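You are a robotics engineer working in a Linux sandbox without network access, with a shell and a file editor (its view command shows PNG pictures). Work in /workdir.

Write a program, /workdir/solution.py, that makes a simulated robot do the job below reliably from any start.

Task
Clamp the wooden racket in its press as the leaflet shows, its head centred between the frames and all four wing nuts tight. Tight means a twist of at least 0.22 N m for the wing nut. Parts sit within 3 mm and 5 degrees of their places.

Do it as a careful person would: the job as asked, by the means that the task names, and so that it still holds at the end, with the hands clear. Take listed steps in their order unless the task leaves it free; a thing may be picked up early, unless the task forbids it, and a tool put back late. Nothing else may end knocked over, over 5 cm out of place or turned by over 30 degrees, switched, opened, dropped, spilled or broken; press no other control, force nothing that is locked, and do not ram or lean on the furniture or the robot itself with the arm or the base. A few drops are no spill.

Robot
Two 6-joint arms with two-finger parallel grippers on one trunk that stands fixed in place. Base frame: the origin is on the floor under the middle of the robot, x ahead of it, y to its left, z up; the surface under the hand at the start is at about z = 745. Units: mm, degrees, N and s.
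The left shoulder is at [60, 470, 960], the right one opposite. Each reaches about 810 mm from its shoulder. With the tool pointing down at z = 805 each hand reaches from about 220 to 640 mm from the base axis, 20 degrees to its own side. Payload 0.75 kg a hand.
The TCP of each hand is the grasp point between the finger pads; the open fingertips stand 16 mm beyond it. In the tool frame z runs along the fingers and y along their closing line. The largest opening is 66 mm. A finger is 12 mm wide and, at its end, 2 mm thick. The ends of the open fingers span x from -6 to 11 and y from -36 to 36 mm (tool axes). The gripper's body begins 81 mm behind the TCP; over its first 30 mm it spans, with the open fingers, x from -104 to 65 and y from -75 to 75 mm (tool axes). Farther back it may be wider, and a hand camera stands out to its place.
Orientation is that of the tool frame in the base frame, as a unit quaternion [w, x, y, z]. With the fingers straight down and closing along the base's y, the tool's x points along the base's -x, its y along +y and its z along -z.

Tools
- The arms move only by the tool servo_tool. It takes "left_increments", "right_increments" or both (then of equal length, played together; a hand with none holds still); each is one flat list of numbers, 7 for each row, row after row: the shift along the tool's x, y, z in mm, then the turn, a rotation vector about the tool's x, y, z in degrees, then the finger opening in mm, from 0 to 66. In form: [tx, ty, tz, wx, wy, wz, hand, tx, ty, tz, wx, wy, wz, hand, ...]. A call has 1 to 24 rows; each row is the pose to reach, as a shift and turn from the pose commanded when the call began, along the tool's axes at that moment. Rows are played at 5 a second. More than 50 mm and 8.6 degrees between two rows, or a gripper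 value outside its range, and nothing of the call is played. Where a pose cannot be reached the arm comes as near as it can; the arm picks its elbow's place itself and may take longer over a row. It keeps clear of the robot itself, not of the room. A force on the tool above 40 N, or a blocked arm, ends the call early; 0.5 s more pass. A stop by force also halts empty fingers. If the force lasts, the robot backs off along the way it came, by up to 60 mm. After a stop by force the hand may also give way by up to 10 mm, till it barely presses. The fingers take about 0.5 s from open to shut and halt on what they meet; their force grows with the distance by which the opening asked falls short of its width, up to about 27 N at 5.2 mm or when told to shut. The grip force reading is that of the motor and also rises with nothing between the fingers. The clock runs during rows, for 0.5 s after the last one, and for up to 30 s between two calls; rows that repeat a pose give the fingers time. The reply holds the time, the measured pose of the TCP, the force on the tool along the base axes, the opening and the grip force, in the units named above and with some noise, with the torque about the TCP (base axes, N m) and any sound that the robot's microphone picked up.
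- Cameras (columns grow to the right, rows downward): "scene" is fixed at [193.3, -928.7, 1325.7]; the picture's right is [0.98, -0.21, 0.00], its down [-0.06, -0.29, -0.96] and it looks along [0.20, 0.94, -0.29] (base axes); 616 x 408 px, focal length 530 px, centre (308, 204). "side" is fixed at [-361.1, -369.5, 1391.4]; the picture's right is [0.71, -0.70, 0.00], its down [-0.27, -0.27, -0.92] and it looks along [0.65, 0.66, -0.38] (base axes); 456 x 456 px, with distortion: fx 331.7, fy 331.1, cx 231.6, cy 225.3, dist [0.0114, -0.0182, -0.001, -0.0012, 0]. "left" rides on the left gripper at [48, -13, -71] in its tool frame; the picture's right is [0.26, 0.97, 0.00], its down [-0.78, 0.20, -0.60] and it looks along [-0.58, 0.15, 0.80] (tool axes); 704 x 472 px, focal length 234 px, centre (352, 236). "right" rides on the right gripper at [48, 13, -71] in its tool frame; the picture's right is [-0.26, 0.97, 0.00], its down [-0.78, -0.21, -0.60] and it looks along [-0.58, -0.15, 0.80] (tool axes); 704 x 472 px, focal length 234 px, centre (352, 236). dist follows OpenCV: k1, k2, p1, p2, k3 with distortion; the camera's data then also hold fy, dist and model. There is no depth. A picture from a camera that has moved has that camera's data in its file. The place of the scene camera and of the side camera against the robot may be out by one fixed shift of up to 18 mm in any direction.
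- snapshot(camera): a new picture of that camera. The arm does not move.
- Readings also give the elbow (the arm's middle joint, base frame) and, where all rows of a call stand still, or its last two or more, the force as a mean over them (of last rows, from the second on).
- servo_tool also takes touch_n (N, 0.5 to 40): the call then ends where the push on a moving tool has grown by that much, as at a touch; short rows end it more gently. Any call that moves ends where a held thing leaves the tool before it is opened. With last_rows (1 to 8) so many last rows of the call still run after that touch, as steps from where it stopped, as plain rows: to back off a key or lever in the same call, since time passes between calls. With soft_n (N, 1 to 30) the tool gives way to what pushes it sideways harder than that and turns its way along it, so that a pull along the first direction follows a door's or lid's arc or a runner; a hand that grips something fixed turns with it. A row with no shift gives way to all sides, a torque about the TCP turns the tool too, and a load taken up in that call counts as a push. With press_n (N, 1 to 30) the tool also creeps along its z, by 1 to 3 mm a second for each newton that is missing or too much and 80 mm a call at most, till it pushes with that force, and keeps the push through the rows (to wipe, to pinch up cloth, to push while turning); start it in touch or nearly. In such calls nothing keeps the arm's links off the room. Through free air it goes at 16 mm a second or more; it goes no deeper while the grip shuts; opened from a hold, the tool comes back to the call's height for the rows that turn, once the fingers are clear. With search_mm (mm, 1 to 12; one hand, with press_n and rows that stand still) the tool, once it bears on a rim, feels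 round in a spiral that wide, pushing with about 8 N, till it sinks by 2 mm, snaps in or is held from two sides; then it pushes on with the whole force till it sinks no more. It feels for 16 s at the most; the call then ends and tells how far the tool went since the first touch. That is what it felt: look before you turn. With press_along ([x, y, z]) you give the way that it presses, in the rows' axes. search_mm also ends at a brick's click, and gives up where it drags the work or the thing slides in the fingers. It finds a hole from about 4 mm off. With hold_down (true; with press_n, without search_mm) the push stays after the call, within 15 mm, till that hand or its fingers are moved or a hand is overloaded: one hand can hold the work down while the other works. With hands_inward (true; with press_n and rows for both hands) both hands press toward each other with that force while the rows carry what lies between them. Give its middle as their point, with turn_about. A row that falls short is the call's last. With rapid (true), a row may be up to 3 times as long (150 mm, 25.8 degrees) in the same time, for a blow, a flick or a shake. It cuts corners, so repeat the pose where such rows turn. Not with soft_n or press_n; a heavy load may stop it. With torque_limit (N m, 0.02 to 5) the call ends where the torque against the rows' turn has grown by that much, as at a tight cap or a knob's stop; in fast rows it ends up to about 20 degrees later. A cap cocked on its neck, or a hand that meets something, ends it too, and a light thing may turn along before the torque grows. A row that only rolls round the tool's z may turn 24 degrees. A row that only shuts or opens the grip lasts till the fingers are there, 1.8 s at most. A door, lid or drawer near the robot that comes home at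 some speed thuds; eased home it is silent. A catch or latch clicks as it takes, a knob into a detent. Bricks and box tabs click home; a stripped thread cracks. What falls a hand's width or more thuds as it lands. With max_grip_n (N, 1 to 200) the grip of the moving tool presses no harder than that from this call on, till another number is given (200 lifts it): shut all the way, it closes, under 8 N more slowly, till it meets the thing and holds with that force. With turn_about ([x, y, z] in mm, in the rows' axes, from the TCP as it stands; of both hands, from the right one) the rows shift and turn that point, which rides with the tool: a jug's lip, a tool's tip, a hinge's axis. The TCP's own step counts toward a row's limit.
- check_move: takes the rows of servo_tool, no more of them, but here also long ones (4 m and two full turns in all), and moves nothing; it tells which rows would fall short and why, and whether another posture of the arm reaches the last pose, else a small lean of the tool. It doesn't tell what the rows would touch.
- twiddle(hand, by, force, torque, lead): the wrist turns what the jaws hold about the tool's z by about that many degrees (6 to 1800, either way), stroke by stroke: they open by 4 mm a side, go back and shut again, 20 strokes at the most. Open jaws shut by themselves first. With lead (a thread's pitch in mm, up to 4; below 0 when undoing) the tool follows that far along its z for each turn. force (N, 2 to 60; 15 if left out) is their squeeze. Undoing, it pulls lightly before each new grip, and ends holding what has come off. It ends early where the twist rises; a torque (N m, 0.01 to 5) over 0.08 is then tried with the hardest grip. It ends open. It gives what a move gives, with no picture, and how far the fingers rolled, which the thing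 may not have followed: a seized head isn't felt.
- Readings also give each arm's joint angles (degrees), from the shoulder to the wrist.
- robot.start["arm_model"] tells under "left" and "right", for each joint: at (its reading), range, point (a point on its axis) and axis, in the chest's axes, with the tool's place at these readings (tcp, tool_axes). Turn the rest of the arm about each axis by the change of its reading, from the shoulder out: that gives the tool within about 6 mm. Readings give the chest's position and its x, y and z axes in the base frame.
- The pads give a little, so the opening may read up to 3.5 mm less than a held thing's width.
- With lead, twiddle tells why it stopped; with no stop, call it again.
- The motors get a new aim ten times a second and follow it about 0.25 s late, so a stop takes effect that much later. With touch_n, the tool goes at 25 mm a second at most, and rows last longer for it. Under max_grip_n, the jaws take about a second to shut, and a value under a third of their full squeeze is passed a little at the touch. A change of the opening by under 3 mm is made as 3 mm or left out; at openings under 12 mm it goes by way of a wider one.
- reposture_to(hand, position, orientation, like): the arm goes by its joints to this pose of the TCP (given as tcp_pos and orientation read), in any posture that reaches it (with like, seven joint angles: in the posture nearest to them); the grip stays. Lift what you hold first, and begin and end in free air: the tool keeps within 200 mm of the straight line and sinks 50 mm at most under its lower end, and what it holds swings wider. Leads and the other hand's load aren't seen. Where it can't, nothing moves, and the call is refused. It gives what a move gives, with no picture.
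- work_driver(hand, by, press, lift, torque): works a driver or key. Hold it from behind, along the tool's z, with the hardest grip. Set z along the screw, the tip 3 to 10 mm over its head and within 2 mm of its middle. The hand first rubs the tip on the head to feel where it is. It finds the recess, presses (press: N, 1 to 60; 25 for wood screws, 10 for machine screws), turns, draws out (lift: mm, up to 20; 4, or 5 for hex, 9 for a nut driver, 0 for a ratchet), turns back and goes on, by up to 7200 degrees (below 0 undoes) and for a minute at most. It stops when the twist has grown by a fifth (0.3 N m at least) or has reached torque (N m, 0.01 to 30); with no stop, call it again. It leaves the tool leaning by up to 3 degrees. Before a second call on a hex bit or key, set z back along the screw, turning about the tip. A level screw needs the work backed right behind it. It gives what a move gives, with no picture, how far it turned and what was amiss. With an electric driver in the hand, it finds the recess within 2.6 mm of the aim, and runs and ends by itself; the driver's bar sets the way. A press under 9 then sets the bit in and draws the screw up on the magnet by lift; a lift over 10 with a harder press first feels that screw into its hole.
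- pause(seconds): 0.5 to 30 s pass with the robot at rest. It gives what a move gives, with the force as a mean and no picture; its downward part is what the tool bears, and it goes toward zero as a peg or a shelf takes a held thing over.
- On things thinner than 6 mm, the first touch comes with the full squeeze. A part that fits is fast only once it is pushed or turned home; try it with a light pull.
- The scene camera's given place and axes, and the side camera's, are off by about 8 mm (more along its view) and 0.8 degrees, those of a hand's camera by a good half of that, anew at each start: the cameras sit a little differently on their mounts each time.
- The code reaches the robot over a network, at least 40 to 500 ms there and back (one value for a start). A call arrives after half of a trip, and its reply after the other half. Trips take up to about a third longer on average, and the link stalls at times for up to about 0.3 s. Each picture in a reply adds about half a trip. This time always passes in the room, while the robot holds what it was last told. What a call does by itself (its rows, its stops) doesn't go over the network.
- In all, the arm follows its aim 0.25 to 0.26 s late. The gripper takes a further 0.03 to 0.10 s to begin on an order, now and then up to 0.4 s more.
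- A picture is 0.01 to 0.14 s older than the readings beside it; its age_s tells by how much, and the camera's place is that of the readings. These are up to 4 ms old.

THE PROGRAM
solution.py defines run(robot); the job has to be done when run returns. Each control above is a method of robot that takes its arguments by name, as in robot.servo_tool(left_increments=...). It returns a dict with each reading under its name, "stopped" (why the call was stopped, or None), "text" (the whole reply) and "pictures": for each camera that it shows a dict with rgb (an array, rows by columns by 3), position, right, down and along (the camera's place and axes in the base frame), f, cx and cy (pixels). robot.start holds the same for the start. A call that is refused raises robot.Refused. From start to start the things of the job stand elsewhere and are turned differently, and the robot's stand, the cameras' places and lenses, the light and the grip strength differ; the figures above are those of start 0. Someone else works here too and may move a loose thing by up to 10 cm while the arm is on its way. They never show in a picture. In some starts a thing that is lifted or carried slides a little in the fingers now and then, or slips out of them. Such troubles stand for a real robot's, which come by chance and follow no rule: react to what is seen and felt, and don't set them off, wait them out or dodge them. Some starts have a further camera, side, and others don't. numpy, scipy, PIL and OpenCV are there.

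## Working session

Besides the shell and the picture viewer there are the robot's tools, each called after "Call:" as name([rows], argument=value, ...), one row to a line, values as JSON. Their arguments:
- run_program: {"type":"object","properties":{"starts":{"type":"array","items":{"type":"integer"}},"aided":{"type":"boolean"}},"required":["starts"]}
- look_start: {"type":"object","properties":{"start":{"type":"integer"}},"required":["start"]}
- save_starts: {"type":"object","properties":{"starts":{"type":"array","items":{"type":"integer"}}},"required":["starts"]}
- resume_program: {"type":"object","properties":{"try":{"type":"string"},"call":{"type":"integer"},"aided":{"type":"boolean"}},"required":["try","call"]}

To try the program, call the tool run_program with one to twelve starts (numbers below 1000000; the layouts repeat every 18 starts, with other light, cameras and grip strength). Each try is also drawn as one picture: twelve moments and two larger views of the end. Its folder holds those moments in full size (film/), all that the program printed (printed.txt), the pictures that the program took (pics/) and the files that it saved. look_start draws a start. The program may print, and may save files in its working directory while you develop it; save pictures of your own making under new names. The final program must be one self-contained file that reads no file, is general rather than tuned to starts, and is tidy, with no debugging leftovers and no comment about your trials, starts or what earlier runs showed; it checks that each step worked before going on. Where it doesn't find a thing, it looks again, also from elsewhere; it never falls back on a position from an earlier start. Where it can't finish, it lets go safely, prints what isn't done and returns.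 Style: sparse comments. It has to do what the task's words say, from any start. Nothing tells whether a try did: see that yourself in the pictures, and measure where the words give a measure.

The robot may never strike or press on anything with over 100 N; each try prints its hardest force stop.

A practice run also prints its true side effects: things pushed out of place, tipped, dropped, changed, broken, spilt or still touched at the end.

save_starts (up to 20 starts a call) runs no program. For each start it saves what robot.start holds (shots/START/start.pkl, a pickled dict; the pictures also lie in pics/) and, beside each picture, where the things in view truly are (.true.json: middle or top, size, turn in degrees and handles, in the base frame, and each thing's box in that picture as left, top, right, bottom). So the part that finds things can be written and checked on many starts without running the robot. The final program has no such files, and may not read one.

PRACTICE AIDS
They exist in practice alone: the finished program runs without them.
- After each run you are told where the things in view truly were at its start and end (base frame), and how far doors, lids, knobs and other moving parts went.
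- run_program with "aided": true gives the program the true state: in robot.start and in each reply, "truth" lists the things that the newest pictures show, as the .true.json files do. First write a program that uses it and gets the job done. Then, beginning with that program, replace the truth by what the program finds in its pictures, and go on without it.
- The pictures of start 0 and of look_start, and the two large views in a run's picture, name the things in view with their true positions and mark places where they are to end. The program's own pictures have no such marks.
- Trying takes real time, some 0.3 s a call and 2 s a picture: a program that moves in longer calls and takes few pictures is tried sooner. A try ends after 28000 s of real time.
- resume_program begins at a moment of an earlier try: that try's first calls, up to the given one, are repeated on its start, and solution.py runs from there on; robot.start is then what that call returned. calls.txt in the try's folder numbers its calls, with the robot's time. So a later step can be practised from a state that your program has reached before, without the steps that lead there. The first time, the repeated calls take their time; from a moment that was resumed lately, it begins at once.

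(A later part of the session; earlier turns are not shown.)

```bash
cd /workdir && sed -n 400,768p src/j_job.py
```

```text
        while left.q[5] > -150:
            if slack == 4:
                slack = 0
                left.roll(left.q[5] + 155, 9, torque_limit=0.12)
            left.roll(3)
            dbg("wind", left.q[5], left.twist, left.opening, left.p)  #dbg
            if min(left.twist, before) > TIGHT or left.twist > 1.4 * TIGHT:
                return True
            before = left.twist
            slack = slack + 1 if before < 0.12 else 0
        return False

    def tighten(self, k):
        left = self.left
        nut = self.sight_nut(k)
        p = nut.p + Z * (3 + TIP - Nut.height / 2)
        for _ in range(10):
            ahead = outward(left, p) + 55
            R = downward(ahead + wrap(bearing(nut.R[:, 0]) - ahead, 180))
            travel(left, p + 12 * Z, R, 0)
            left.descend(p, R, 0.8, 1.3)
            left.fingers(0, 2)
            if not Nut.width - 3 < left.opening < Nut.span + 2:
                raise Trouble("a wing nut is not in the fingers")
            tight = self.wind()
            left.fingers(CLEAR)
            if tight:
                left.look()  #dbg
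                left.go(left.p + 45 * Z, left.leaned(left.p + 45 * Z, left.R))
                return
            nut = nut.turned(left.look(), 4)
        raise Trouble("a wing nut does not get tight")

    def inspect(self, things, yaws, distance=250):
        """Measures things that lie together, from several sides; looks for them if they have gone."""
        left, middle = self.left, things[0].pose()[0]
        left.grip = WIDE
        shots = [view(left, middle, outward(left, middle) + yaw, distance) for yaw in yaws]
        shots = [shot for shot in shots if shot]
        for thing in things:
            if not (shots and thing.track(shots, (12, 6, 3))):
                self.locate(left, thing)
        return shots

    def measure_press(self):
        """Measures the frames and the racket against one another, from the side and from the wide end."""
        left, bench = self.left, self.bench
        things = [bench.top] * bench.frame.covered + [bench.frame, bench.racket]
        left.grip = WIDE
        for lean in (19, 22, 17):
            before, middle = things[0].place.copy(), bench.frame.to_world(20 * Z)
            shots = [view(left, middle - 35 * heading(yaw), yaw, 320, lean) for yaw in bench.frame.place[2] - np.array([0, 90])]
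            if all(shots) and things[0].track(shots, (12, 6, 3)):
                if bench.frame.covered:
                    bench.carry_along(before)
                elif not bench.racket.track(shots, (12, 6, 3)):
                    self.locate(left, bench.racket)
                if together(things, shots):
                    dbg_rel(bench)  #dbg
                    return
            else:
                self.regain()
        raise Trouble("the racket does not show in the press")

    def take_up(self, clasp):
        """Takes hold of a thing, after a last look at whether it still lies there."""
        left, thing, before = self.left, clasp.thing, clasp.thing.place
        left.grip = WIDE
        p, R = clasp.tool(*thing.pose())
        travel(left, p + 45 * Z, R)
        if not thing.unmoved(left.look()):
            self.locate(left, thing)
            if norm(thing.place - before) > 5:
                raise Trouble(f"the {thing.name} has been moved")
            thing.place = before
        self.in_hand, thing.home = clasp, thing.place
        clasp.take()

    def recover(self, thing, seat, within, clasp_for):
        """Looks how a thing has come down. Tells whether it lies at its `seat` on the frame; else sees it onto the table."""
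        left, frame = self.left, self.bench.frame
        left.grip, middle = WIDE, flat(thing.place) + Z * TABLE
        shots = [view(left, middle, outward(left, middle) + yaw, 330, 6) for yaw in (-60, 0, 70)]
        found = thing.settle([shot for shot in shots if shot], frame)
        (rise, *tilt), centred = thing.tipped, norm((thing.place - frame.place)[:2]) < within
        if not found or norm(tilt) < 2.2 and abs(rise - seat * centred) < 4:
            thing.z, thing.tipped = TABLE + seat * centred, np.zeros(3)
            return centred
        self.in_hand = clasp = clasp_for(thing.home)
        clasp.take()
        clasp.put_back()
        self.in_hand = None
        return False

    def shaft_clasp(self, holds):
        """The best hold on the shaft, and the place that it goes with, of (distance, place, cost) options."""
        racket = self.bench.racket
        options = [(cost + pitch + 3 * roll, distance, pitch, roll, place)
                   for distance, place, cost in holds for pitch in range(0, 37, 3) for roll in (0, 7, 14)]
        for _, distance, pitch, roll, place in sorted(options, key=lambda option: option[0]):
            axes = rot(-Y * roll) @ downward(-90, pitch)
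            clasp = Clasp(self.left, racket, np.array([0, -distance, 5.35]), axes, 7.0, 4.2 + (distance > 180) * 0.8 - roll / 10)
            if clasp.suits(racket.pose(), self.bench.frame.pose(place)):
                dbg("shaft", distance, place, pitch, roll)  #dbg
                return clasp, place
        raise Trouble("the racket is out of reach")

    def clear_of_studs(self, place):
        """A hold on the shaft of the fallen racket."""
        bench = self.bench
        studs = bench.racket.to_local(bench.frame.to_world(Frame.STUDS))
        return self.shaft_clasp([(distance, place, abs(distance - 220) + 4 * max(45 - norm(flat(studs + Y * distance)).min(), 0))
                                 for distance in range(180, 261, 10)])[0]

    def off_centre(self):
        """How far the racket's head is from the frame's middle, and how far it is turned."""
        racket, frame = self.bench.racket, self.bench.frame
        return norm((racket.place - frame.place)[:2]), abs(wrap(racket.place[2] - frame.place[2]))

    def shifts(self):
        """Ways to slide the frame to the left and nearer, on which the racket's handle clears the board."""
        bench = self.bench
        spare = bench.frame.place[0] - 30 - bench.board.to_world(bench.board.skyline())[:, 0].max()
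        return [np.array([-x, y, 0.0]) for x in range(0, int(np.clip(spare, 0, 150)) + 1, 5) for y in range(0, 300, 10)]

    def draw_near(self):
        """Slides the open frame toward the left arm, as far as its neighbours leave room."""
        left, frame = self.left, self.bench.frame
        self.locate(left, self.bench.top)
        others, rails = cKDTree(flat(self.bench.obstacles(TABLE, frame))), flat(frame.to_world(frame.rails()))
        free = [shift for shift in self.shifts() if min(others.query(rails + shift * t)[0].min() for t in (0.3, 0.6, 1)) > 10]
        shift = min(free, key=lambda shift: norm(frame.to_world(-200 * Y) + shift - left.shoulder), default=0 * X)
        for lean in range(0, 31, 6):
            clasp = Clasp(left, frame, np.array([0, 118, 5.0]), downward(0, lean), 30.0, 3.0 - lean / 15)
            if clasp.suits(frame.pose(), frame.pose(frame.place + shift)):
                clasp.take()
                clasp.slide(frame.place + shift, frame.z, 2.0, 3)
                clasp.release()
                self.slid += shift
                break
        self.inspect([frame], [-40, 40], 290)

    def lay_racket(self):
        left, racket, frame = self.left, self.bench.racket, self.bench.frame

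        def hold(*options):
            self.inspect([racket], [-60], 200)
            return self.shaft_clasp([(distance, np.r_[frame.to_world(Y * short)[:2], frame.place[2]], 0.8 * short - distance)
                                     for distance, short in [*product((220, 210, 200), (0, 20)), *options]])
        self.inspect([frame], [0], 290)
        self.locate(left, racket)
        try:
            clasp, place = hold()
        except Trouble:
            self.draw_near()
            clasp, place = hold((190, 24))
        self.take_up(clasp)
        clasp.bring(racket.place, clasp.clear, 12, free=False)
        clasp.check()
        clasp.bring(place, clasp.clear, 22)
        left.look()  #dbg
        clasp.check()
        racket.z = frame.z + Frame.THICK
        clasp.bring(place, racket.z + 12, 10)
        clasp.bring(place, racket.z + 0.5, 4, free=False)
        self.in_hand = None
        clasp.release()

    def centre_racket(self, within=1.0):
        racket, frame = self.bench.racket, self.bench.frame
        for round_ in range(7):
            reckoned = racket.place.copy()
            self.measure_press()
            bias = np.clip(racket.place - reckoned, -3, 3)
            off, turned = self.off_centre()
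            dbg("racket", racket.place - frame.place, bias)  #dbg
            if off < within + 0.12 * round_ and turned < 1.5 * within:
                return
            if off > 35:
                raise Trouble("the racket is not in the frame")
            clasp, place = self.shaft_clasp([(156, frame.place, 0)])
            clasp.take()
            clasp.slide(place - bias * [1, 1, 0], racket.z + 1.5)
            clasp.release()
        raise Trouble("the racket's head is not centred")

    def fit_racket(self):
        racket = self.bench.racket
        if racket.home is None or not self.recover(racket, Frame.THICK, 30, self.clear_of_studs):
            self.lay_racket()
        self.centre_racket()

    def bar_clasp(self, place, along=0.0):
        """A hold on the top frame's bar, with which it can be taken to `place`."""
        top = self.bench.top
        for lean in range(0, 46, 3):
            clasp = Clasp(self.left, top, np.array([along, 0, 21.0]), downward(0, lean), 25.0, 7.0 - lean / 15)
            if clasp.suits(top.pose(), top.pose(place)):
                return clasp
        raise Trouble("the top frame is out of reach")

    def lay_top(self):
        left, top, frame = self.left, self.bench.top, self.bench.frame
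        self.inspect([frame], [0], 290)
        self.locate(left, top)
        self.inspect([top], [0], 230)
        far = norm(flat(top.place - left.shoulder))
        if far > 645:
            nearer = top.place - X * (far - 590)
            clasp = self.bar_clasp(nearer, -45.0)
            clasp.take()
            clasp.slide(nearer, top.z, 4.0, 2)
            clasp.release()
            self.inspect([top], [0], 230)
        clasp = self.bar_clasp(frame.place)
        self.take_up(clasp)
        left.look()  #dbg
        clear = frame.z + Frame.STUD_TOP
        clasp.bring(top.place, clear + 18, 10, free=False)
        clasp.check()
        clasp.bring(frame.place + [0, max(top.place[1] - frame.place[1] - 60, 0), 0], clear + 18)
        clasp.bring(frame.place, clear + 18)
        left.look()  #dbg
        top.place = clasp.place()
        clasp.check()
        shifts = [(0, 0, 0)] * 2 + [(2.2 * x, 2.2 * y, 0) for x, y, _ in circle(1, 0, 6)] + [(0, 0, 1), (0, 0, -1)]
        for shift in shifts:
            place = frame.place + shift
            left.descend(*clasp.tool(np.r_[place[:2], clear + 4], rot(Z * place[2])), 0.8, 2)
            dbg("top over", clasp.place() - frame.place)  #dbg
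            clasp.bring(place, clear - 9, 3, free=False)
            sunk = clear - (left.p - left.R @ clasp.axes.T @ clasp.offset)[2]
            dbg("top", shift, sunk, vec(left.R @ clasp.axes.T))  #dbg
            left.look()  #dbg
            if sunk > 5.5:
                break
        else:
            raise Trouble("the top frame does not go onto the studs")
        top.z = frame.z + STACK - Frame.THICK
        clasp.bring(clasp.place(), top.z + 1, 4, free=False)
        dbg("top down", (left.p - left.R @ clasp.axes.T @ clasp.offset)[2] - top.z, vec(left.R @ clasp.axes.T))  #dbg
        self.in_hand = None
        clasp.release()

    def fit_top(self):
        top, frame, racket = self.bench.top, self.bench.frame, self.bench.racket
        frame.covered, racket.cover = False, None
        if top.home is None:
            self.lay_top()
        elif not self.recover(top, STACK - Frame.THICK, 6, self.bar_clasp):
            self.fit_racket()
            self.lay_top()
        frame.covered, racket.cover = True, top
        self.measure_press()
        if norm(top.to_world(Frame.STUDS) - frame.to_world(Frame.STUDS + Z * (top.z - frame.z))).max() > 5:
            raise Trouble("the top frame is not on the studs")

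    def shift_press(self, place):
        """Slides the press over the table by the top frame's bar."""
        top, frame = self.bench.top, self.bench.frame
        for _ in range(3):
            way = place - frame.place
            if norm(way[:2]) < 3 and abs(way[2]) < 2:
                return
            clasp = self.bar_clasp(top.place + way)
            clasp.take()
            before = top.place.copy()
            clasp.slide(before + way, top.z - 1.5, 1.0, 4)
            clasp.release()
            self.bench.carry_along(before)
            self.slid += top.place - before
            self.measure_press()

    def bring_in_reach(self, reach=570):
        """Slides the press, if need be, to where the upright hand reaches every stud."""
        frame = self.bench.frame
        studs = flat(frame.to_world(Frame.STUDS) - self.left.shoulder)
        if norm(studs).max() > reach + 8:
            shift = min(self.shifts(), key=lambda shift: norm(shift) + 12 * max(norm(studs + shift).max() - reach, 0))
            self.shift_press(frame.place + shift)

    def slide_back(self):
        self.measure_press()
        if norm(self.slid) > 20:
            self.shift_press(self.bench.frame.place - self.slid)

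    def let_go(self):
        """Puts back what is held, opens the hands and raises them."""
        grip, self.in_hand, self.stocked = self.in_hand, None, None
        if grip:
            with suppress(Trouble):
                if grip.arm.grip == 0 and grip.holding():
                    grip.put_back()
            if isinstance(grip, Clasp):
                grip.thing.place = grip.thing.place if grip.arm.grip else grip.place()
            else:
                self.lost += [grip.arm.p] + [grip.part.p] * int(norm(flat(grip.arm.p - grip.part.p)) > 90)
        for arm in (self.left, self.right):
            with suppress(Trouble):
                if arm.grip == 0 and arm.opening > 3:
                    low = min(arm.p[2], self.bench.support(arm.tip) + TIP + 6)
                    arm.move(flat(arm.p) + Z * low, step=8, free=False, touch_n=12)
            with suppress(Trouble):
                if arm.grip == 0:
                    arm.fingers(min(arm.opening + 20, WIDE))
                if arm.p[2] < CARRY - 10:
                    above = flat(arm.p) + Z * CARRY
                    arm.move(above, arm.leaned(above, arm.R))

    def attempt(self, step, *arguments, tries=8):
        for self.retries in range(tries):
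            try:
                return step(*arguments)
            except Exception as trouble:
                dbg("TROUBLE", step.__name__, trouble if isinstance(trouble, Trouble) else traceback.format_exc())  #dbg
                self.let_go()
                if self.retries == tries - 1:
                    raise

    def check_result(self):
        self.measure_press()
        off, turned = self.off_centre()
        if off > 2.8 or turned > 4:
            raise Trouble(f"the racket's head is {off:.1f} mm and {turned:.1f} degrees off")

    def plan(self):
        """The steps of the job, each with its name."""
        studs, crosswise = range(4), (0, 3, 1, 2)
        return [("finding the parts", self.survey),
                *[("the spacers", self.slip_on, Spacer, k, Frame.THICK) for k in studs],
                ("the racket", self.fit_racket),
                ("the top frame", self.fit_top),
                ("the washers", self.bring_in_reach),
                ("the washers", self.centre_racket, 1.2),
                *[("the washers", self.slip_on, Washer, k, STACK) for k in studs],
                *[("the wing nuts", self.start_nut, k) for k in studs],
                ("tightening", self.centre_racket, 1.5),
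                *[("tightening", self.tighten, k) for k in crosswise * 2],
                ("sliding the press back", self.slide_back),
                ("the last check", self.check_result)]

    def withdraw(self):
        for arm in (self.left, self.right):
            try:
                park(arm)
            except Trouble as trouble:
                print(f"The {arm.side} hand is not parked: {trouble}.")


def run(robot):
    robot = Counting(robot)  #dbg
    job = Job(robot)
    job = dbg_resume(job, robot)  #dbg
    steps = job.plan()
    for index, (_, step, *arguments) in enumerate(steps):
        if index < job.done: continue  #dbg
        try:
            job.attempt(step, *arguments)
        except Exception as trouble:
            print(f"Gave up, as {trouble}. Not done: {', '.join(dict.fromkeys(name for name, *_ in steps[index:]))}.")
            checkpoint(job, "fail")  #dbg
            with suppress(Exception):
                if job.bench.frame.covered:
                    job.attempt(job.slide_back, tries=1)
            break
        job.done = index + 1; checkpoint(job, "%d %s" % (index, step.__name__)); dbg_save()  #dbg
        if job.done == STOP: break  #dbg
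    job.withdraw()
    dbg_save()  #dbg
```

```bash
cd /workdir && cat src/c_parts.py src/d_survey.py
```

```text
def circle(radius, z, count=20):
    return np.array([radius * heading(a) + z * Z for a in np.arange(count) * 360 / count])


def prism(cap, through):
    """Faces of a prism, each with its outward normal."""
    centre, other = cap.mean(0) + through / 2, cap + through
    faces = [cap, other] + [np.array([cap[i - 1], cap[i], other[i], other[i - 1]]) for i in range(len(cap))]
    normals = [unit(np.cross(f[1] - f[0], f[2] - f[1])) for f in faces]
    return [(f, n * np.sign(n @ (f.mean(0) - centre))) for f, n in zip(faces, normals)]


def compare(rgb, clear, likeness, drawings, by_edges=0.5):
    """How well each drawing of a part fits at every shift, by its colour and by its edges."""
    logs = np.log(rgb + 10)
    like = likeness(rgb + 4).astype(np.float32)
    slope = cv2.Scharr(logs, -1, 1, 0) + 1j * cv2.Scharr(logs, -1, 0, 1)
    grain = (slope ** 2).sum(-1) / ((np.abs(slope) ** 2).sum(-1) + 10)

    def spread(image, weights):
        return cv2.matchTemplate(np.float32(image * clear), np.float32(weights), cv2.TM_CCORR)

    def mean(weights, total=None):
        total = spread(like, weights) if total is None else total
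        return total / np.maximum(spread(1, weights), 0.5 * weights.sum() + 1e-3)

    for shade, own, around in drawings:
        slope = cv2.Scharr(shade, -1, 1, 0) + 1j * cv2.Scharr(shade, -1, 0, 1)
        line = slope ** 2
        edges = mean(np.abs(line), spread(grain.real, line.real) + spread(grain.imag, line.imag))
        yield (1 - by_edges) * (mean(own) - mean(around)) + by_edges * edges


def summit(scores):
    """The highest score and its place, to a fraction of a cell."""
    i, j = np.unravel_index(scores[1:-1, 1:-1].argmax(), np.subtract(scores.shape, 2))
    near = scores[i:i + 3, j:j + 3]
    shifts = [np.clip(0.5 * (a - c) / min(a - 2 * b + c, -1e-6), -1, 1) for a, b, c in (near[1], near[:, 1])]
    return near[1, 1], np.array([j + 1, i + 1]) + shifts


class Part:
    """A fitting. `p` is the middle of its height on its axis, the third column of `R` that axis."""
    shiny = True
    score = 0.0
    pad_x = PAD_X
    by_edges_held = 0.5
    slips = [(pivot, 0) for pivot in (0, -20, 20, -40, 40, 65)]
    lying = 90

    def __init__(self, p, R=np.eye(3)):
        self.p, self.R = np.asarray(p, float), R

    @property
    def tilt(self):
        return np.degrees(np.arccos(np.clip(self.R[2, 2], -1, 1)))

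    def points(self):
        return np.concatenate([face for face, _ in self.faces]) @ self.R.T + self.p

    def depth(self):
        """How far it reaches below its middle."""
        return self.p[2] - self.points()[:, 2].min()

    def pinch(self):
        """The point to take it by, its width there, how far the fingertips pass it, and the camera's headings."""
        if self.tilt < 10:
            return self.p, self.width, 3.5 + (self.height < 5), np.arange(0, 360, 15.0)
        return self.p + self.R[:, 2] * self.height / 4, self.width, 3.5, bearing(self.R[:, 2]) + np.array([0, 180])

    def draw(self, shot, corner, size):
        """Its shading in a window of a picture, where its own colour shows, and its surroundings."""
        fine = 3
        canvas = np.zeros((size * fine, size * fine, 3), np.float32)
        shown = []
        for index, (face, normal) in enumerate(self.faces):
            face, normal = face @ self.R.T + self.p, self.R @ normal
            if normal @ (shot.c - face[0]) > 0:
                shown.append((norm(face.mean(0) - shot.c), index, face, normal))
        for _, index, face, normal in sorted(shown, key=lambda entry: -entry[0]):
            top = normal[2] > 0.4
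            layers = [(face, (1 if top or not self.shiny else 0.6, top or not self.shiny, 1))]
            if index < 2:
                layers.append((face.mean(0) + (face - face.mean(0)) * self.bore / self.width, (0.5, 0, 1)))
            for outline, colour in layers:
                uv = (shot.project(outline) - corner + 0.5) * fine - 0.5
                cv2.fillConvexPoly(canvas, np.int32(np.round(uv * 16)), [float(v) for v in colour], shift=4)
        band = int(2.5 * fine * shot.f / norm(self.p - shot.c)) * 2 + 3
        canvas[..., 2] = cv2.dilate(canvas[..., 2], cv2.getStructuringElement(cv2.MORPH_ELLIPSE, (band, band))) - canvas[..., 2]
        return cv2.split(cv2.resize(canvas, (size, size), interpolation=cv2.INTER_AREA))

    def fitted(self, shot, reach, normal=Z, along=None):
        """This part, slid in the plane with that normal (and near a line `along`) to where it shows best."""
        middle = shot.project(self.p)
        scale = shot.f / max((self.p - shot.c) @ shot.C[:, 2], 20)
        half = int(np.abs(shot.project(self.points()) - middle).max() + 3 * scale + 3)
        slack = int(reach * scale) + 2
        if half > 110 or (middle < 0).any() or (middle > shot.size).any():
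            return type(self)(self.p, self.R)
        corner = np.round(middle) - half
        window = np.dstack(np.meshgrid(*[np.arange(-slack, 2 * half + slack + 1.0)] * 2)) + corner
        scores, = compare(shot.sample(shot.rgb, window), shot.sees(window), self.likeness,
                          [self.draw(shot, corner, 2 * half + 1)], 0.5 if along is None else self.by_edges_held)
        if along is not None:
            across = unit(shot.project(self.p + along) - middle) @ [[0, 1], [-1, 0]]
            aside = np.dstack(np.meshgrid(*[np.arange(-slack, slack + 1.0)] * 2)) @ across / scale
            scores = scores - np.maximum(np.abs(aside) - 1.2, 0)
        score, at = summit(scores)
        ray = shot.C @ np.r_[(middle + at - slack - shot.centre) / shot.f, 1]
        part = type(self)(shot.c + ray * ((self.p - shot.c) @ normal) / (ray @ normal), self.R)
        hidden = (1 - shot.sees(shot.project(part.points())).mean()) * (shot.opening > 26)
        grey_on_grey = self.p[2] < TABLE + 3
        part.score = float(score) - 0.3 * hidden + 0.12 * grey_on_grey
        return part

    def sighted(self, shots):
        """Where the lines of sight cross, trusting their bearings most; None if they don't."""
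        rows, sides = [Z / 3], [self.p[2] / 3]
        fits = [self.fitted(shot, 8) for shot in shots]
        for shot, seen in zip(shots, fits):
            dbg(self.name, seen.p - self.p, seen.score)  #dbg
            if seen.score < 0.6 * self.sure:
                return None
            across = unit(np.cross(Z, seen.p - shot.c))
            trust = 1.2 * max(seen.score / max(fit.score for fit in fits), 0.7) ** 3
            for row in (4 * across, trust * np.cross(unit(seen.p - shot.c), across)):
                rows.append(row)
                sides.append(row @ seen.p)
        p, (misfit,), *_ = np.linalg.lstsq(rows, sides, rcond=None)
        dbg("sighted", p - self.p, misfit)  #dbg
        return p if misfit < 4 else None

    @classmethod
    def glimpses(cls, shot, count=8):
        """Places where a picture shows something like this part."""
        cell = 1.25
        middle = shot.ground(shot.centre - [0, 90], TABLE)
        grid = np.dstack([*np.meshgrid(*[np.arange(-200, 201) * cell] * 2), np.full((401, 401), 14.0)]) + middle
        uv = shot.project(grid)
        radius = norm(np.dstack(np.meshgrid(*[np.arange(-14, 15) * cell] * 2)))
        disc = np.float32(ramp(radius, cls.blob + 0.7, cls.blob - 0.7))
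        around = np.float32((radius > cls.span / 2 * 0.9 + 1) & (radius < cls.span / 2 + 5))
        scores, = compare(shot.sample(shot.rgb, uv), shot.sees(uv), cls.likeness, [(disc, disc, around)])
        grid, places = grid[14:-14, 14:-14], []
        while len(places) < count and scores.max() > 0.15:
            places.append(grid[np.unravel_index(scores.argmax(), scores.shape)])
            scores[norm(grid - places[-1]) < cls.span * 0.7] = 0
        return places


class Spacer(Part):
    name, width, span, height, bore, blob, sure, shiny = "spacer", 18.0, 18.0, 9.5, 8.0, 9.5, 0.47, False
    faces = prism(circle(9, -4.75), 9.5 * Z)
    seldom_tipped, slips = 0.09, [(0, 0)]
    attitudes = [np.eye(3)] + [rot(Z * yaw) @ rot(Y * tilt) for tilt, last in ((42, 360), (90, 180)) for yaw in range(0, last, 30)]

    @staticmethod
    def likeness(rgb):
        return ramp(rgb.max(-1), 125, 65) * ramp(redness(rgb), -0.22, -0.12) * ramp(warmth(rgb), 0.5, 0.3)


class Washer(Part):
    """In the fingers it mirrors the dark gripper, so there its edges tell more than its colour."""
    name, width, span, height, bore, blob, sure = "washer", 22.0, 22.0, 3.0, 7.8, 11.0, 0.44
    faces = prism(circle(11, -1.5), 3 * Z)
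    seldom_tipped, by_edges_held, slips = 0.15, 0.75, Part.slips[:5]
    attitudes = [np.eye(3)] + [rot(Z * yaw) @ rot(Y * 28) for yaw in range(0, 360, 45)]

    @staticmethod
    def likeness(rgb):
        grey = ramp(redness(rgb), -0.22, -0.12) * ramp(warmth(rgb), 0.35, 0.2) * ramp(rgb.max(-1), 12, 24)
        return grey * (0.7 + 0.3 * ramp(np.abs(rgb[..., 1] - 165), 30, 60))


class Nut(Part):
    """Its wings lie along its x axis. It stands, lies level on its hub, or lies tipped onto its wings."""
    name, width, span, height, bore, blob, sure, pad_x = "wing nut", 14.0, 36.0, 20.0, 7.4, 9.0, 0.28, 0.5
    seldom_tipped, lying = 0.03, 115
    slips = Part.slips + [(0, spin) for spin in (-7, 7, -14, 14)]
    WING = np.array([[6, -7.5], [12, -5], [17, 1], [18, 6], [15.5, 10], [11, 9], [7.5, 3], [6, -1]])
    faces = prism(circle(7, -10), 9 * Z)
    for sign in (1, -1):
        faces = faces + prism(np.insert(WING * [sign, 1], 1, -1.8, 1), 3.6 * Y)
    attitudes = [rot(Z * yaw) @ rot(X * tilt) for tilt, last in ((0, 180), (90, 360), (115, 360)) for yaw in range(0, last, 20)]

    def pinch(self):
        """Upright it is taken by the hub, lying by the tips of its wings."""
        if self.tilt < 10:
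            return self.p - 5.5 * Z, self.width, 2.3, bearing(self.R[:, 0]) + np.array([0, 180])
        return self.p + 5.5 * self.R[:, 2], self.span, 7.0, bearing(self.R[:, 2]) + np.array([0, 180])

    def turned(self, shot, reach):
        """This upright nut with its wings as a picture shows them."""
        best = self
        for turns in (range(0, 180, 15), (-8, 0, 8), (-4, 0, 4)):
            best = max((Nut(best.p, rot(Z * turn) @ best.R).fitted(shot, reach) for turn in turns), key=lambda nut: nut.score)
        return best

    @staticmethod
    def likeness(rgb):
        return ramp(np.log(rgb[..., 1] / rgb[..., 2]), 0.55, 0.85) * ramp(redness(rgb), 0.02, 0.14)


class Stud(Part):
    """The threaded end of a stud, with `p` at its very top."""
    name, width, bore, sure, shiny = "stud", 5.2, 0.0, 0.4, False
    faces = prism(circle(2.7, -0.6, 12), -14.4 * Z)

    @staticmethod
    def likeness(rgb):
        return ramp(warmth(rgb), 0.55, 0.3) * (ramp(rgb.max(-1), 185, 130) + ramp(rgb.min(-1), 195, 225))


SAFE = 860.0
CARRY = 838.0
DROP = 9.0
STACK = 30.7
SEAT = STACK + Washer.height
CLEAR = 48.0
TIGHT = 0.33
LEANS = (-42, -36, -30, -24, -16, -8, 0, 8, 18, 30, 38, 46)


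def outward(arm, p):
    return bearing(p - arm.shoulder)


def travel(arm, p, R, height=SAFE, step=36.0):
    """Up, across and down."""
    p = np.asarray(p, float)
    if norm(flat(p - arm.p)) > 40 or norm(vec(R @ arm.R.T)) > 25:
        if arm.p[2] < height - 8:
            above = flat(arm.p) + Z * height
            arm.go(above, arm.leaned(above, arm.R), step, hold=0)
        if p[2] < height - 8:
            above = flat(p) + Z * height
            arm.go(above, arm.leaned(above, R), step, hold=0)
    arm.go(p, R, step)


def park(arm):
    side = np.sign(arm.shoulder[1])
    travel(arm, [330, side * 400, 980], downward(0))


def view(arm, target, yaw, distance, lean=0.0, roll=0.0):
    """Takes a picture with the target clear of the fingers; None if the arm cannot get there."""
    eye = np.array([48, -13 * np.sign(arm.shoulder[1]), -71])
    axis = np.cross(unit(flat(target - arm.shoulder)), Z)
    for extra in range(0, 45, 5):
        R = rot(axis * extra) @ downward(yaw, lean) @ rot(X * roll)
        p = target - R @ (eye + distance * unit([-0.27, -eye[1] / 200, 1]))
        if p[0] > 215 and p[2] > TABLE + 55 and arm.joints(p, R) is not None:
            travel(arm, p, R)
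            return arm.look()
    return None


def sight(arm, thing, shot, yaws):
    """Places a thing from one picture of a calibrated arm; tells whether it shows there."""
    known = thing.place
    for place in thing.candidates([shot], yaws):
        thing.place = place
        if thing.track([shot], (14, 8, 4, 3), (15, 15, 5)) and thing.confirmed(shot):
            return True
    thing.place = known
    return False


def teach(arm, thing, first, place):
    """Calibrates an arm on views of a thing; gives the views if they agree."""
    thing.place = place
    arm.correct(np.zeros(24))
    middle = thing.pose()[0]
    ahead = outward(arm, middle)
    shots = [first]
    for yaw, distance, lean, roll, opening in ((0, 290, 0, 0, 66), (70, 270, -8, 8, 66), (35, 230, 10, -12, 44),
                                               (-35, 300, 14, 10, 30), (-75, 260, -6, -8, 66), (0, 220, -10, 0, 66)):
        arm.grip = opening
        shot = view(arm, middle, ahead + yaw, distance, lean, roll)
        shots += [shot] if shot else []
    views = [(shot, thing) for shot in shots]
    calibrate(arm, [], shots, (16, 9, 5))
    for count in range(1, len(views) + 1):
        calibrate(arm, views[:count], shots[:4], (22, 12, 6) if count < 4 else (10, 5))
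    scores = calibrate(arm, views, shots)
    dbg("teach", arm.side, thing.place, arm.errors, np.array(scores))  #dbg
    agree = len(views) > 4 and np.median(scores[:len(views)]) > 0.7 and np.median(scores[len(views):]) > 0.7
    return views if agree and thing.confirmed(shots[1]) else None


def acquaint(arm, thing, spots, yaws):
    """Looks over the table from one spot after another, and calibrates the arm on the thing once it shows."""
    for x, y, yaw in spots:
        arm.grip = WIDE
        arm.correct(np.zeros(24))
        travel(arm, [x, y, 1000], downward(yaw))
        shot = arm.look()
        for place in thing.candidates([shot], yaws):
            thing.place = place
            views = thing.confirmed(shot) and teach(arm, thing, shot, place)
            if views:
                return views
    raise Trouble(f"the {thing.name} was not found")


def tie(arm, seen, place):
    """Shifts and turns an arm's coordinates so that what it saw at `seen` lies at `place`."""
    turn, errors = rot(Z * (place[2] - seen[2])), arm.errors.copy()
    errors[18:20] += (flat(place - arm.shoulder) - turn @ flat(seen - arm.shoulder))[:2]
    errors[21:24] = vec(turn @ rot(errors[21:24]))
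    arm.correct(errors)
```

```bash
cd /workdir && cat src/f_hand.py; cat dev.py; cat g.sh d.sh
```

```text
class Grip:
    """A way to hold a fitting: `offset` is its middle in the tool frame."""

    def __init__(self, arm, part, floor, yaw, lean):
        contact, self.width, bite, _ = part.pinch()
        self.arm, self.part, self.yaw, self.lean = arm, part, yaw, lean
        self.opening = self.width + 20
        self.R = downward(yaw, lean)
        self.flush = contact[2] - floor < 3 or isinstance(part, Nut) and part.tilt > 10
        if self.flush:
            self.p = flat(contact) + Z * floor - self.R @ [PAD_X + 4.8 * np.clip(lean / 20, -1, 1), 0, TIP]
        else:
            lowest = floor + 1.2 + 4.8 * abs(np.sin(np.radians(lean)))
            self.p = contact - self.R @ [part.pad_x, 0, TIP - min(bite, (lowest - contact[2]) / self.R[2, 2])]
        self.offset, self.axes = (part.p - self.p) @ self.R, self.R.T @ part.R

    def held(self, p, R):
        return type(self.part)(p + R @ self.offset, R @ self.axes)

    def holding(self):
        return -4.0 < self.arm.opening - self.width < 1.5

    def tool(self, p, R):
        """Where the TCP is when the fitting's middle is at `p`."""
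        return p - R @ self.offset

    def come_down(self):
        if self.flush:
            self.arm.alight(self.p, self.R)
        else:
            self.arm.descend(self.p, self.R, 1.5, 1.3)
        if self.arm.p[2] > self.p[2] + 5:
            raise Trouble(f"something is in the way of the {self.part.name}")

    def lift(self):
        self.arm.go(self.p + 42 * Z, self.R)

    def check(self, shot, leeway=20):
        """Finds how the fitting sits in the fingers now."""
        if not self.holding():
            raise Trouble(f"the {self.part.name} is not in the fingers")
        p, R = shot.tool()
        fits = []
        for pivot, spin in self.part.slips:
            expected = self.held(p, R)
            expected.R = rot(R[:, 1] * pivot) @ expected.R @ rot(Z * spin)
            seen = expected.fitted(shot, 6, unit(expected.p - shot.c), R[:, 0])
            fits.append((seen.score - 0.06 * bool(pivot) - 0.03 * bool(spin), pivot, seen))
        score, pivot, seen = max(fits, key=lambda fit: fit[0])
        dbg("held", self.part.name, self.arm.opening, np.array([f[0] for f in fits]), (seen.p - p) @ R - self.offset)  #dbg
        if score > 0.15:
            self.offset = (seen.p - p) @ R * [1, 0, 1]
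            if not pivot:
                self.axes = R.T @ seen.R
            elif abs(pivot) > leeway:
                raise Trouble(f"the {self.part.name} has turned in the fingers")

    def put(self, p, R):
        """Sets the fitting down with its middle at `p`."""
        arm = self.arm
        travel(arm, self.tool(p, R) + 25 * Z, R, CARRY)
        arm.descend(self.tool(p, R), R, 1.5, 1.5, free=False)
        arm.fingers(arm.opening + 13)
        arm.go(arm.p + 40 * Z)

    def put_back(self):
        self.put(self.part.p, self.R)


class Grab(Grip):
    """A hold from any side, only good for drawing a fitting away from what crowds it."""

    def __init__(self, arm, part, floor, yaw, lean, aside, crowd):
        self.arm, self.part, self.floor, self.yaw, self.lean, self.flush = arm, part, floor, yaw, lean, True
        self.R = downward(yaw, lean)
        across = (part.points() - part.p) @ self.R[:, 1]
        self.width, self.opening = np.ptp(across), np.ptp(across) + 11
        contact = flat(part.p + aside * heading(yaw) + self.R[:, 1] * (across.max() + across.min()) / 2)
        self.p = contact + Z * floor - self.R @ [PAD_X + 4.8 * np.clip(lean / 20, -1, 1), 0, TIP]
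        self.offset, self.axes = (part.p - self.p) @ self.R, self.R.T @ part.R
        self.out = 13 * unit(np.sum(unit(contact - flat(crowd)), 0))

    def holding(self):
        return self.arm.opening > 2

    def lift(self):
        self.arm.go(self.p + self.out + 3 * Z, self.R, 4, free=False)
        self.arm.go(self.p + self.out + 42 * Z, self.R)

    def check(self, shot):
        if not self.holding():
            raise Trouble(f"the {self.part.name} is not in the fingers")


def easiest(bench, options):
    """Those of the (cost, grip) options that are in reach; last come grips like those that have failed."""
    def failures(grip):
        return sum(norm(old.p - grip.p) < 12 and norm(vec(old.R @ grip.R.T)) < 18 for old in bench.failed)
    ranked = sorted(options, key=lambda option: option[0] + 40 * failures(option[1]))
    return (grip for _, grip in ranked if grip.arm.reaches(grip.p, grip.R))


def grips(bench, arm, part, leans):
    """Grips that the arm can make without touching anything else, the easiest first."""
    floor = part.p[2] - part.depth()
    if abs(floor - TABLE - Board.RAIL) < 0.5:
        floor = TABLE + Board.TOP
    cloud, options = bench.around(part, floor), []
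    for yaw, lean in product(part.pinch()[3], leans):
        grip = Grip(arm, part, floor, yaw, lean)
        gap, grip.opening = max((room(cloud, grip.p, grip.R, opening, grip.width) + (opening - grip.opening) / 8, opening)
                                for opening in (grip.opening, grip.opening - 11))
        if gap > -1.5:
            options.append((abs(lean) - 5 * min(gap, 4) + 0.03 * abs(wrap(yaw - outward(arm, part.p))), grip))
    return easiest(bench, options)


def grabs(bench, arm, part):
    options = []
    for floor in {bench.support(p) for p in part.p + circle(12, 0, 8)}:
        cloud = bench.around(part, floor)
        crowd = cloud[norm(flat(cloud - part.p)) < 32]
        for yaw, lean, aside in product(range(0, 360, 15), (0, -14, 14, -28, 28), (0, -5, 5)):
            if abs(floor - part.p[2] + part.depth()) < 11:
                grab = Grab(arm, part, floor, yaw, lean, aside, crowd)
                gap = room(cloud, grab.p, grab.R, grab.opening, 8)
                options.append((0.3 * abs(lean) + 1.5 * abs(aside) - 6 * min(gap, 3) + 0.5 * floor, grab))
    return easiest(bench, options)


def stance(bench, grip, p, lean, yaw, above=40, spare=11):
    """Tool axes, with a heading near `yaw`, to bring a held fitting's middle to `p`."""
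    cloud = bench.obstacles(p[2] - grip.part.height / 2 - 8 * isinstance(grip.part, Washer), grip.part)
    cloud = cloud[norm(flat(cloud - p)) > 3]
    for turn in sorted(range(-165, 181, 15), key=abs):
        R = downward(yaw + turn, lean)
        at = grip.tool(p, R)
        if grip.arm.reaches(at, R, above, spare) and room(cloud, at, R, grip.width + 12, grip.width) > 1.5:
            return R
    return None


class Clasp:
    """A hold on a flat thing: `offset` and `axes` are the tool's pose in the thing's own frame."""

    def __init__(self, arm, thing, contact, axes, width, bite):
        self.arm, self.thing, self.axes, self.width = arm, thing, axes, width
        self.offset = contact - axes @ [PAD_X, 0, TIP - bite]
        self.clear = TABLE + 72

    def tool(self, p, R):
        return p + R @ self.offset, R @ self.axes

    def suits(self, *poses):
        return all(self.arm.reaches(*self.tool(*pose), 70) for pose in poses)

    def place(self):
        """Where the thing is by the arm's own reckoning."""
        R = self.arm.R @ self.axes.T
        return np.r_[(self.arm.p - R @ self.offset)[:2], bearing(R[:, 0])]

    def holding(self):
        return -3.0 < self.arm.opening - self.width < 2.0

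    def check(self):
        if not self.holding():
            raise Trouble(f"the {self.thing.name} is not in the fingers")

    def take(self):
        arm, (p, R) = self.arm, self.tool(*self.thing.pose())
        arm.grip = self.width + 22
        travel(arm, p + 30 * Z, R)
        arm.descend(p, R, 1.2, 1.2)
        if arm.p[2] > p[2] + 3:
            raise Trouble(f"something is in the way of the {self.thing.name}")
        slip, across = self.thing.to_local(arm.p) - self.offset, self.axes[:, 1]
        arm.fingers(0, 3)
        self.offset = self.offset + slip - across * (slip @ across)
        dbg("clasp", self.thing.name, slip, arm.opening, self.place() - self.thing.place)  #dbg
        self.check()

    def bring(self, place, z, step=20.0, **options):
        self.arm.go(*self.tool(np.r_[place[:2], z], rot(Z * place[2])), step, **options)

    def slide(self, place, z, within=0.7, tries=5):
        """Pushes the thing along to `place`, aiming beyond it by what the arm falls short."""
        aim = np.array(place, float)
        for _ in range(tries):
            self.bring(aim, z, 8, free=False)
            miss = place - self.place()
            dbg("slide", miss)  #dbg
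            if norm(miss[:2]) < within and abs(miss[2]) < 1:
                break
            aim += 0.7 * np.clip(miss, -8, 8)

    def release(self):
        self.thing.place, self.thing.tipped = self.place(), np.zeros(3)
        self.arm.fingers(self.width + 22)
        self.arm.go(self.arm.p + 45 * Z)

    def put_back(self):
        self.bring(self.place(), self.clear, 10, free=False)
        self.bring(self.thing.home, self.clear)
        self.thing.z = TABLE
        self.bring(self.thing.home, TABLE + 1, 8, free=False)
        self.release()
from lib import *
import lib,glob,json
from PIL import Image
from vis0 import truth
from mont import mont
class Fake:
    def __init__(s,st): s.start=st
def load(run,only=None,state=None):
    run=glob.glob(f'/workdir/runs/{run}'+('' if run.endswith('/') else '*'))[0]
    state=state or max(glob.glob(run+'/state_*.pkl'),key=lambda f:int(f.split('_')[-1][:-4]))
    job=restore(None,state); shots={}
    files=sorted([f for f in glob.glob(run+'/pics/*.png') if not f.split('/')[-1].startswith('000') and ('left' in f or 'right' in f)],key=lambda f:int(f.split('/')[-1].split('_')[0]))
    job.log=pickle.load(open(run+'/log.pkl','rb')); E=[e for e in job.log if e['kind']=='shot']
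    for e,f in zip(E,files[len(files)-len(E):]):
        if only and e['n'] not in only: continue
        arm=getattr(job,e['side']); s=Shot.__new__(Shot); s.__dict__.update(e['d']); s.arm=arm
        s.raw=np.array(Image.open(f).convert('RGB'))
        s.rgb=cv2.GaussianBlur(s.raw.astype(np.float32),(0,0),0.7)/arm.cast; s.update(); shots[e['n']]=s
    return job,shots
def crop(shot,centre,half=60,scale=3,marks=(),gain=1.0):
    c=np.round(centre).astype(int)
    im=cv2.warpAffine(np.clip(shot.raw*gain,0,255).astype(np.uint8),np.float32([[scale,0,(half-c[0]+.5)*scale-.5],[0,scale,(half-c[1]+.5)*scale-.5]]),(int(2*half*scale),)*2,flags=cv2.INTER_CUBIC)
    for k,m in enumerate(marks):
        for u in np.reshape(m,(-1,2)):
            cv2.circle(im,tuple(np.int32(np.clip(((u-c+half+.5)*scale-.5)*16,-1e6,1e6))),12,[(255,0,0),(0,255,255),(255,255,0),(0,255,0)][k%4],-1,cv2.LINE_AA,4)
    return Image.fromarray(im)
def ortho(shots,x0,x1,y0,y1,z,px=1.0,gain=1.0):
    g=np.dstack([*np.meshgrid(np.arange(x0,x1,1/px),np.arange(y0,y1,1/px),indexing='ij'),np.zeros((len(np.arange(x0,x1,1/px)),len(np.arange(y0,y1,1/px))))+z])
    out=np.zeros(g.shape);best=np.zeros(g.shape[:2])
    for s in shots:
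        uv=s.project(g);w=s.sees(uv)/norm(g-s.c);m=w>best;out[m]=s.sample(s.rgb,uv)[m];best=np.maximum(best,w)
    return np.clip(out*gain,0,255).astype(np.uint8)
import re
def states(run): return sorted((int(f.split('_')[-1][:-4]),f) for f in glob.glob(f'/workdir/runs/{run}/state_*.pkl'))
def state_after(run,n): return restore(None,next((f for k,f in states(run) if k>=n),states(run)[-1][1]))
def state_before(run,n): return restore(None,[f for k,f in states(run) if k<n][-1])
def calls(run,pat): return sorted({int(m) for m in re.findall(r'\[(\d+)\] '+pat,open(f'/workdir/runs/{run}/dbg.txt').read())})
def sheet(ims,cols,path='v/a.png'):
    w,h=ims[0].size; W=Image.new('RGB',(w*min(cols,len(ims)),h*((len(ims)-1)//cols+1)))
    for i,im in enumerate(ims): W.paste(im,(w*(i%cols),h*(i//cols)))
    W.save(path)
g () { sed 's/  */ /g;s/\[ /[/g;s/ \]/]/g' runs/$1*_start$2/dbg.txt | awk -v a=$3 -v b=$4 '{n=substr($1,2)+0} n>=a&&n<=b' | grep -E "${5:-.}" | grep -vE "${6:-^$}" | cut -c1-${W:-130}; }
#!/bin/bash
# d.sh run [pattern] [exclude]
for f in /workdir/runs/$1*/dbg.txt; do echo "== $f" | cut -d/ -f4; sed 's/  */ /g;s/\[ /[/g;s/ \]/]/g' $f | grep -E "${2:-.}" | grep -vE "${3:-^$}" | cut -c1-${W:-200} | tail -${N:-400}; done
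```

```bash
cd /workdir && ls runs | tail -30; grep -n "scan\|close\|restage\|staged\|TROUBLE\|held" runs/045_start153/printed.txt | cut -c1-260 | head -90
```

```text
040_start2
040_start3
040_start4
040_start5
040_start8
040_start9
041_start36
041_start38
041_start40
041_start41
041_start42
041_start45
041_start48
041_start49
041_start52
041_start53
041_start55
041_start57
045_start102
045_start111
045_start114
045_start120
045_start121
045_start123
045_start126
045_start130
045_start133
045_start147
045_start148
045_start153
```

```bash
cd /workdir && . ./g.sh; W=260 g 045 153 0 2000 'scan|close|restage|staged|TROUBLE|held|shut' | head -90
```

```text
[51] scan spa[517 -46 750]/0:0.80 spa[325 -201 759]/0:0.79 spa[474 -30 755]/42:0.74 win[462 -184 761]/90:0.49 win[438 -135 764]/0:0.46 win[442 -81 761]/90:0.45 win[429 -23 764]/0:0.39 spa[315 -70 759]/0:0.58 was[375 -84 764]/0:0.53 was[381 -140 764]/0:0.52 was
[55] close spacer [315.04 -68.7 758.75] [-0.08 1.11 0.] 0.00 0.79 grip left 300.00 6
[59] shut [-1.44 0.43 -0.46] 16.60
[61] held spacer 16.60 [0.82] [0.12 0.19 0.02]
[66] held spacer 16.60 [0.78] [0.04 0.19 -0.01]
[72] held spacer 16.60 [0.52] [0. 0.14 -0.02]
[81] close spacer [517. -45.48 749.75] [0.05 0.37 0.] 0.00 0.89 grip right 45.00 18
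[85] shut [2.78 -0.96 1.1] 16.60
[87] held spacer 16.60 [0.88] [-1.08 -0.21 -0.52]
[87] restage spacer [305. 45. 750.95] 0.00 18.00
[95] staged [0.67 -0.61 -1.2] 0.00 0.83
[100] close spacer [304.62 45.76 749.75] [-1.06 1.37 0.] 0.00 0.83 grip left 300.00 0
[108] shut [2.61 -2.61 3.84] 16.40
[110] held spacer 16.40 [0.86] [0.18 0.03 0.07]
[115] held spacer 16.40 [0.84] [0.03 -0.01 0.02]
[121] held spacer 16.40 [0.63] [-0.13 0.33 -0.1]
[130] close spacer [325.28 -200.2 758.75] [0.46 0.81 0.] 0.00 0.74 grip right 45.00 0
[136] shut [0.77 1.24 0.28] 16.60
[138] held spacer 16.60 [0.83] [-0.75 -0.17 -0.37]
[138] restage spacer [305. 45. 750.95] 0.00 0.00
[146] staged [0.27 -0.77 -1.2] 0.00 0.72
[151] close spacer [303.5 46.2 749.75] [-1.77 1.97 0.] 0.00 0.83 grip left 300.00 18
[155] shut [-0.07 0.96 -1.14] 16.80
[157] held spacer 16.80 [0.79] [0.25 -0.2 0.15]
[162] held spacer 16.80 [0.79] [0.11 0.14 0.03]
[168] held spacer 16.80 [0.52] [-0.04 0.26 -0.06]
[179] close spacer [474.78 -30.4 754.55] [1.07 -0.59 0.] 42.00 0.77 grip right 4.00 18
[183] shut [-0.18 0.43 1.02] 16.60
[185] held spacer 16.60 [0.76] [-0.49 -0.02 -0.22]
[185] restage spacer [305. -30. 760.86] 5.92 54.00
[194] staged [1.33 0.81 -2.11] 0.00 0.81
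[200] close spacer [305.52 -28.61 758.75] [-0.81 0.58 0.] 0.00 0.79 grip left 300.00 0
[204] shut [0.32 0.65 -0.98] 16.60
[206] held spacer 16.60 [0.78] [0.15 0.08 0.06]
[211] held spacer 16.60 [0.81] [0.07 0.08 0.02]
[217] held spacer 16.60 [0.51] [-0.02 0.43 -0.08]
[387] scan win[438 -135 764]/0:0.43 win[440 -83 761]/90:0.40 win[429 -23 764]/0:0.39 was[375 -84 764]/0:0.54 was[380 -140 764]/0:0.52 was[385 -196 764]/0:0.49
[391] close washer [375.34 -83.67 763.5] [-0.1 -0.03 0.] 0.00 0.75 grip left 270.00 21
[399] shut [0.2 0.45 -2.1] 20.80
[401] held washer 20.80 [0.61 0.35 0.25 0.27 0.2] [-0.38 0.18 -0.22]
[406] held washer 20.80 [0.58 0.34 0.29 0.22 0.17] [0.08 0.27 -0.]
[423] held washer 20.80 [0.55 0.33 0.3 0.21 0.17] [0.03 0.25 -0.02]
[433] held washer 20.80 [0.69 0.34 0.27 0.25 0.23] [0.06 0.18 0.]
[442] close washer [380.25 -139.74 763.5] [0.01 0.14 0.] 0.00 0.67 grip right 90.00 0
[446] shut [-0.2 -0.01 -0.31] 20.80
[448] held washer 20.80 [0.72 0.41 0.35 0.43 0.27] [-0.77 -0.12 -0.39]
[448] restage washer [372.07 -28. 764.7] 0.00 0.00
[460] staged [-3.03 1.82 -1.2] 0.00 0.57
[465] close washer [368.2 -27.93 763.5] [-0.84 -1.74 0.] 0.00 0.71 grip left 270.00 3
[473] shut [0.45 0.25 1.01] 21.20
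[475] held washer 21.20 [0.47 0.3 0.19 0.3 0.18] [-0.38 0.77 -0.3]
[480] held washer 21.20 [0.53 0.48 0.3 0.5 0.24] [0.37 0.63 0.07]
[494] held washer 21.20 [0.44 0.43 0.23 0.45 0.19] [0.11 -0.5 0.13]
[494] TROUBLE slip_on the washer has turned in the fingers
[519] scan win[441 -82 761]/90:0.47 win[439 -135 764]/0:0.44 win[429 -23 764]/0:0.40 win[460 -183 761]/90:0.40 was[385 -196 764]/0:0.54 was[369 -25 764]/0:0.49
[526] scan win[460 -183 761]/90:0.40 win[429 -23 764]/0:0.46 win[441 -83 761]/90:0.41 win[439 -135 764]/0:0.40 was[385 -196 764]/0:0.54 was[370 -27 764]/0:0.51
[530] close washer [368.04 -24.14 763.5] [-2.13 2.46 0.] 0.00 0.75 grip left 90.00 0
[535] close washer [368.89 -27.09 763.5] [0.85 -2.94 0.] 0.00 0.81 grip left 270.00 3
[539] shut [1.18 0.8 -1.71] 21.20
[541] held washer 21.20 [0.59 0.48 0.22 0.49 0.11] [-0.04 0.8 -0.15]
[546] held washer 21.20 [0.57 0.52 0.29 0.49 0.21] [0.14 0.41 -0.]
[556] held washer 21.20 [0.66 0.62 0.34 0.63 0.28] [-0.38 0.07 -0.2]
[565] close washer [384.93 -195.13 763.5] [-0.53 1.11 0.] 0.00 0.66 grip right 90.00 0
[569] shut [-0.97 -0.13 -0.54] 20.80
[571] held washer 20.80 [0.66 0.36 0.35 0.39 0.2] [-0.67 -0.18 -0.36]
[571] restage washer [372.19 -27.71 764.7] 0.98 0.00
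[579] staged [0.57 -1.63 -1.2] 0.00 0.62
[584] close washer [372.06 -28.79 763.5] [-0.69 0.55 0.] 0.00 0.80 grip left 270.00 3
[588] shut [-0.1 0.57 -0.49] 20.40
[590] held washer 20.40 [0.62 0.34 0.22 0.34 0.14] [0.49 0.3 0.18]
[595] held washer 20.40 [0.64 0.37 0.41 0.37 0.25] [0.12 0.12 0.04]
[601] held washer 20.40 [0.72 0.44 0.44 0.45 0.23] [0.06 0.28 -0.02]
[618] scan win[438 -135 764]/0:0.46 win[441 -82 761]/90:0.41 win[429 -23 764]/0:0.40 win[462 -183 761]/90:0.31
[623] scan win[438 -135 764]/0:0.46 win[441 -82 761]/90:0.41 win[462 -183 761]/90:0.31 win[429 -22 764]/0:0.47
[627] scan win[438 -135 764]/0:0.46 win[441 -82 761]/90:0.41 win[462 -183 761]/90:0.31 win[429 -22 764]/0:0.47
[632] scan win[462 -183 761]/90:0.31 win[441 -83 761]/90:0.50 win[430 -23 764]/0:0.45 win[439 -135 764]/0:0.32
[637] scan win[462 -183 761]/90:0.31 win[441 -83 761]/90:0.50 win[430 -23 764]/0:0.45 win[439 -135 764]/0:0.32
[641] scan win[462 -183 761]/90:0.31 win[441 -83 761]/90:0.50 win[430 -23 764]/0:0.45 win[439 -135 764]/0:0.32
[646] scan win[462 -183 761]/90:0.31 win[430 -23 764]/0:0.53 win[437 -82 764]/0:0.45 win[435 -133 764]/0:0.31
[651] scan win[462 -183 761]/90:0.31 win[430 -23 764]/0:0.53 win[437 -82 764]/0:0.45 win[435 -133 764]/0:0.31
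[656] scan win[462 -183 761]/90:0.31 win[430 -23 764]/0:0.53 win[437 -82 764]/0:0.45 win[435 -133 764]/0:0.31
[660] scan win[462 -183 761]/90:0.31 win[430 -23 764]/0:0.53 win[437 -82 764]/0:0.45 win[435 -133 764]/0:0.31
[665] scan win[462 -183 761]/90:0.31 win[430 -23 764]/0:0.53 win[437 -82 764]/0:0.45 win[435 -133 764]/0:0.31
[669] scan win[430 -23 764]/0:0.53 win[441 -82 761]/90:0.58 win[461 -184 761]/90:0.50 win[439 -136 764]/0:0.45
[673] scan win[438 -135 764]/0:0.45 win[440 -81 761]/90:0.40 win[462 -182 760]/115:0.31
[677] scan win[440 -81 761]/90:0.40 win[463 -182 761]/90:0.56 win[439 -135 764]/0:0.51
[682] scan win[440 -81 761]/90:0.40 win[463 -182 761]/90:0.56 win[439 -135 764]/0:0.51
[686] scan win[440 -81 761]/90:0.40 win[439 -135 764]/0:0.57 win[460 -183 761]/90:0.36
[692] scan win[440 -81 761]/90:0.40 win[439 -135 764]/0:0.57 win[460 -183 761]/90:0.36
[696] scan win[440 -81 761]/90:0.40 win[439 -135 764]/0:0.57 win[460 -183 761]/90:0.36 win[402 365 755]/0:0.39
```

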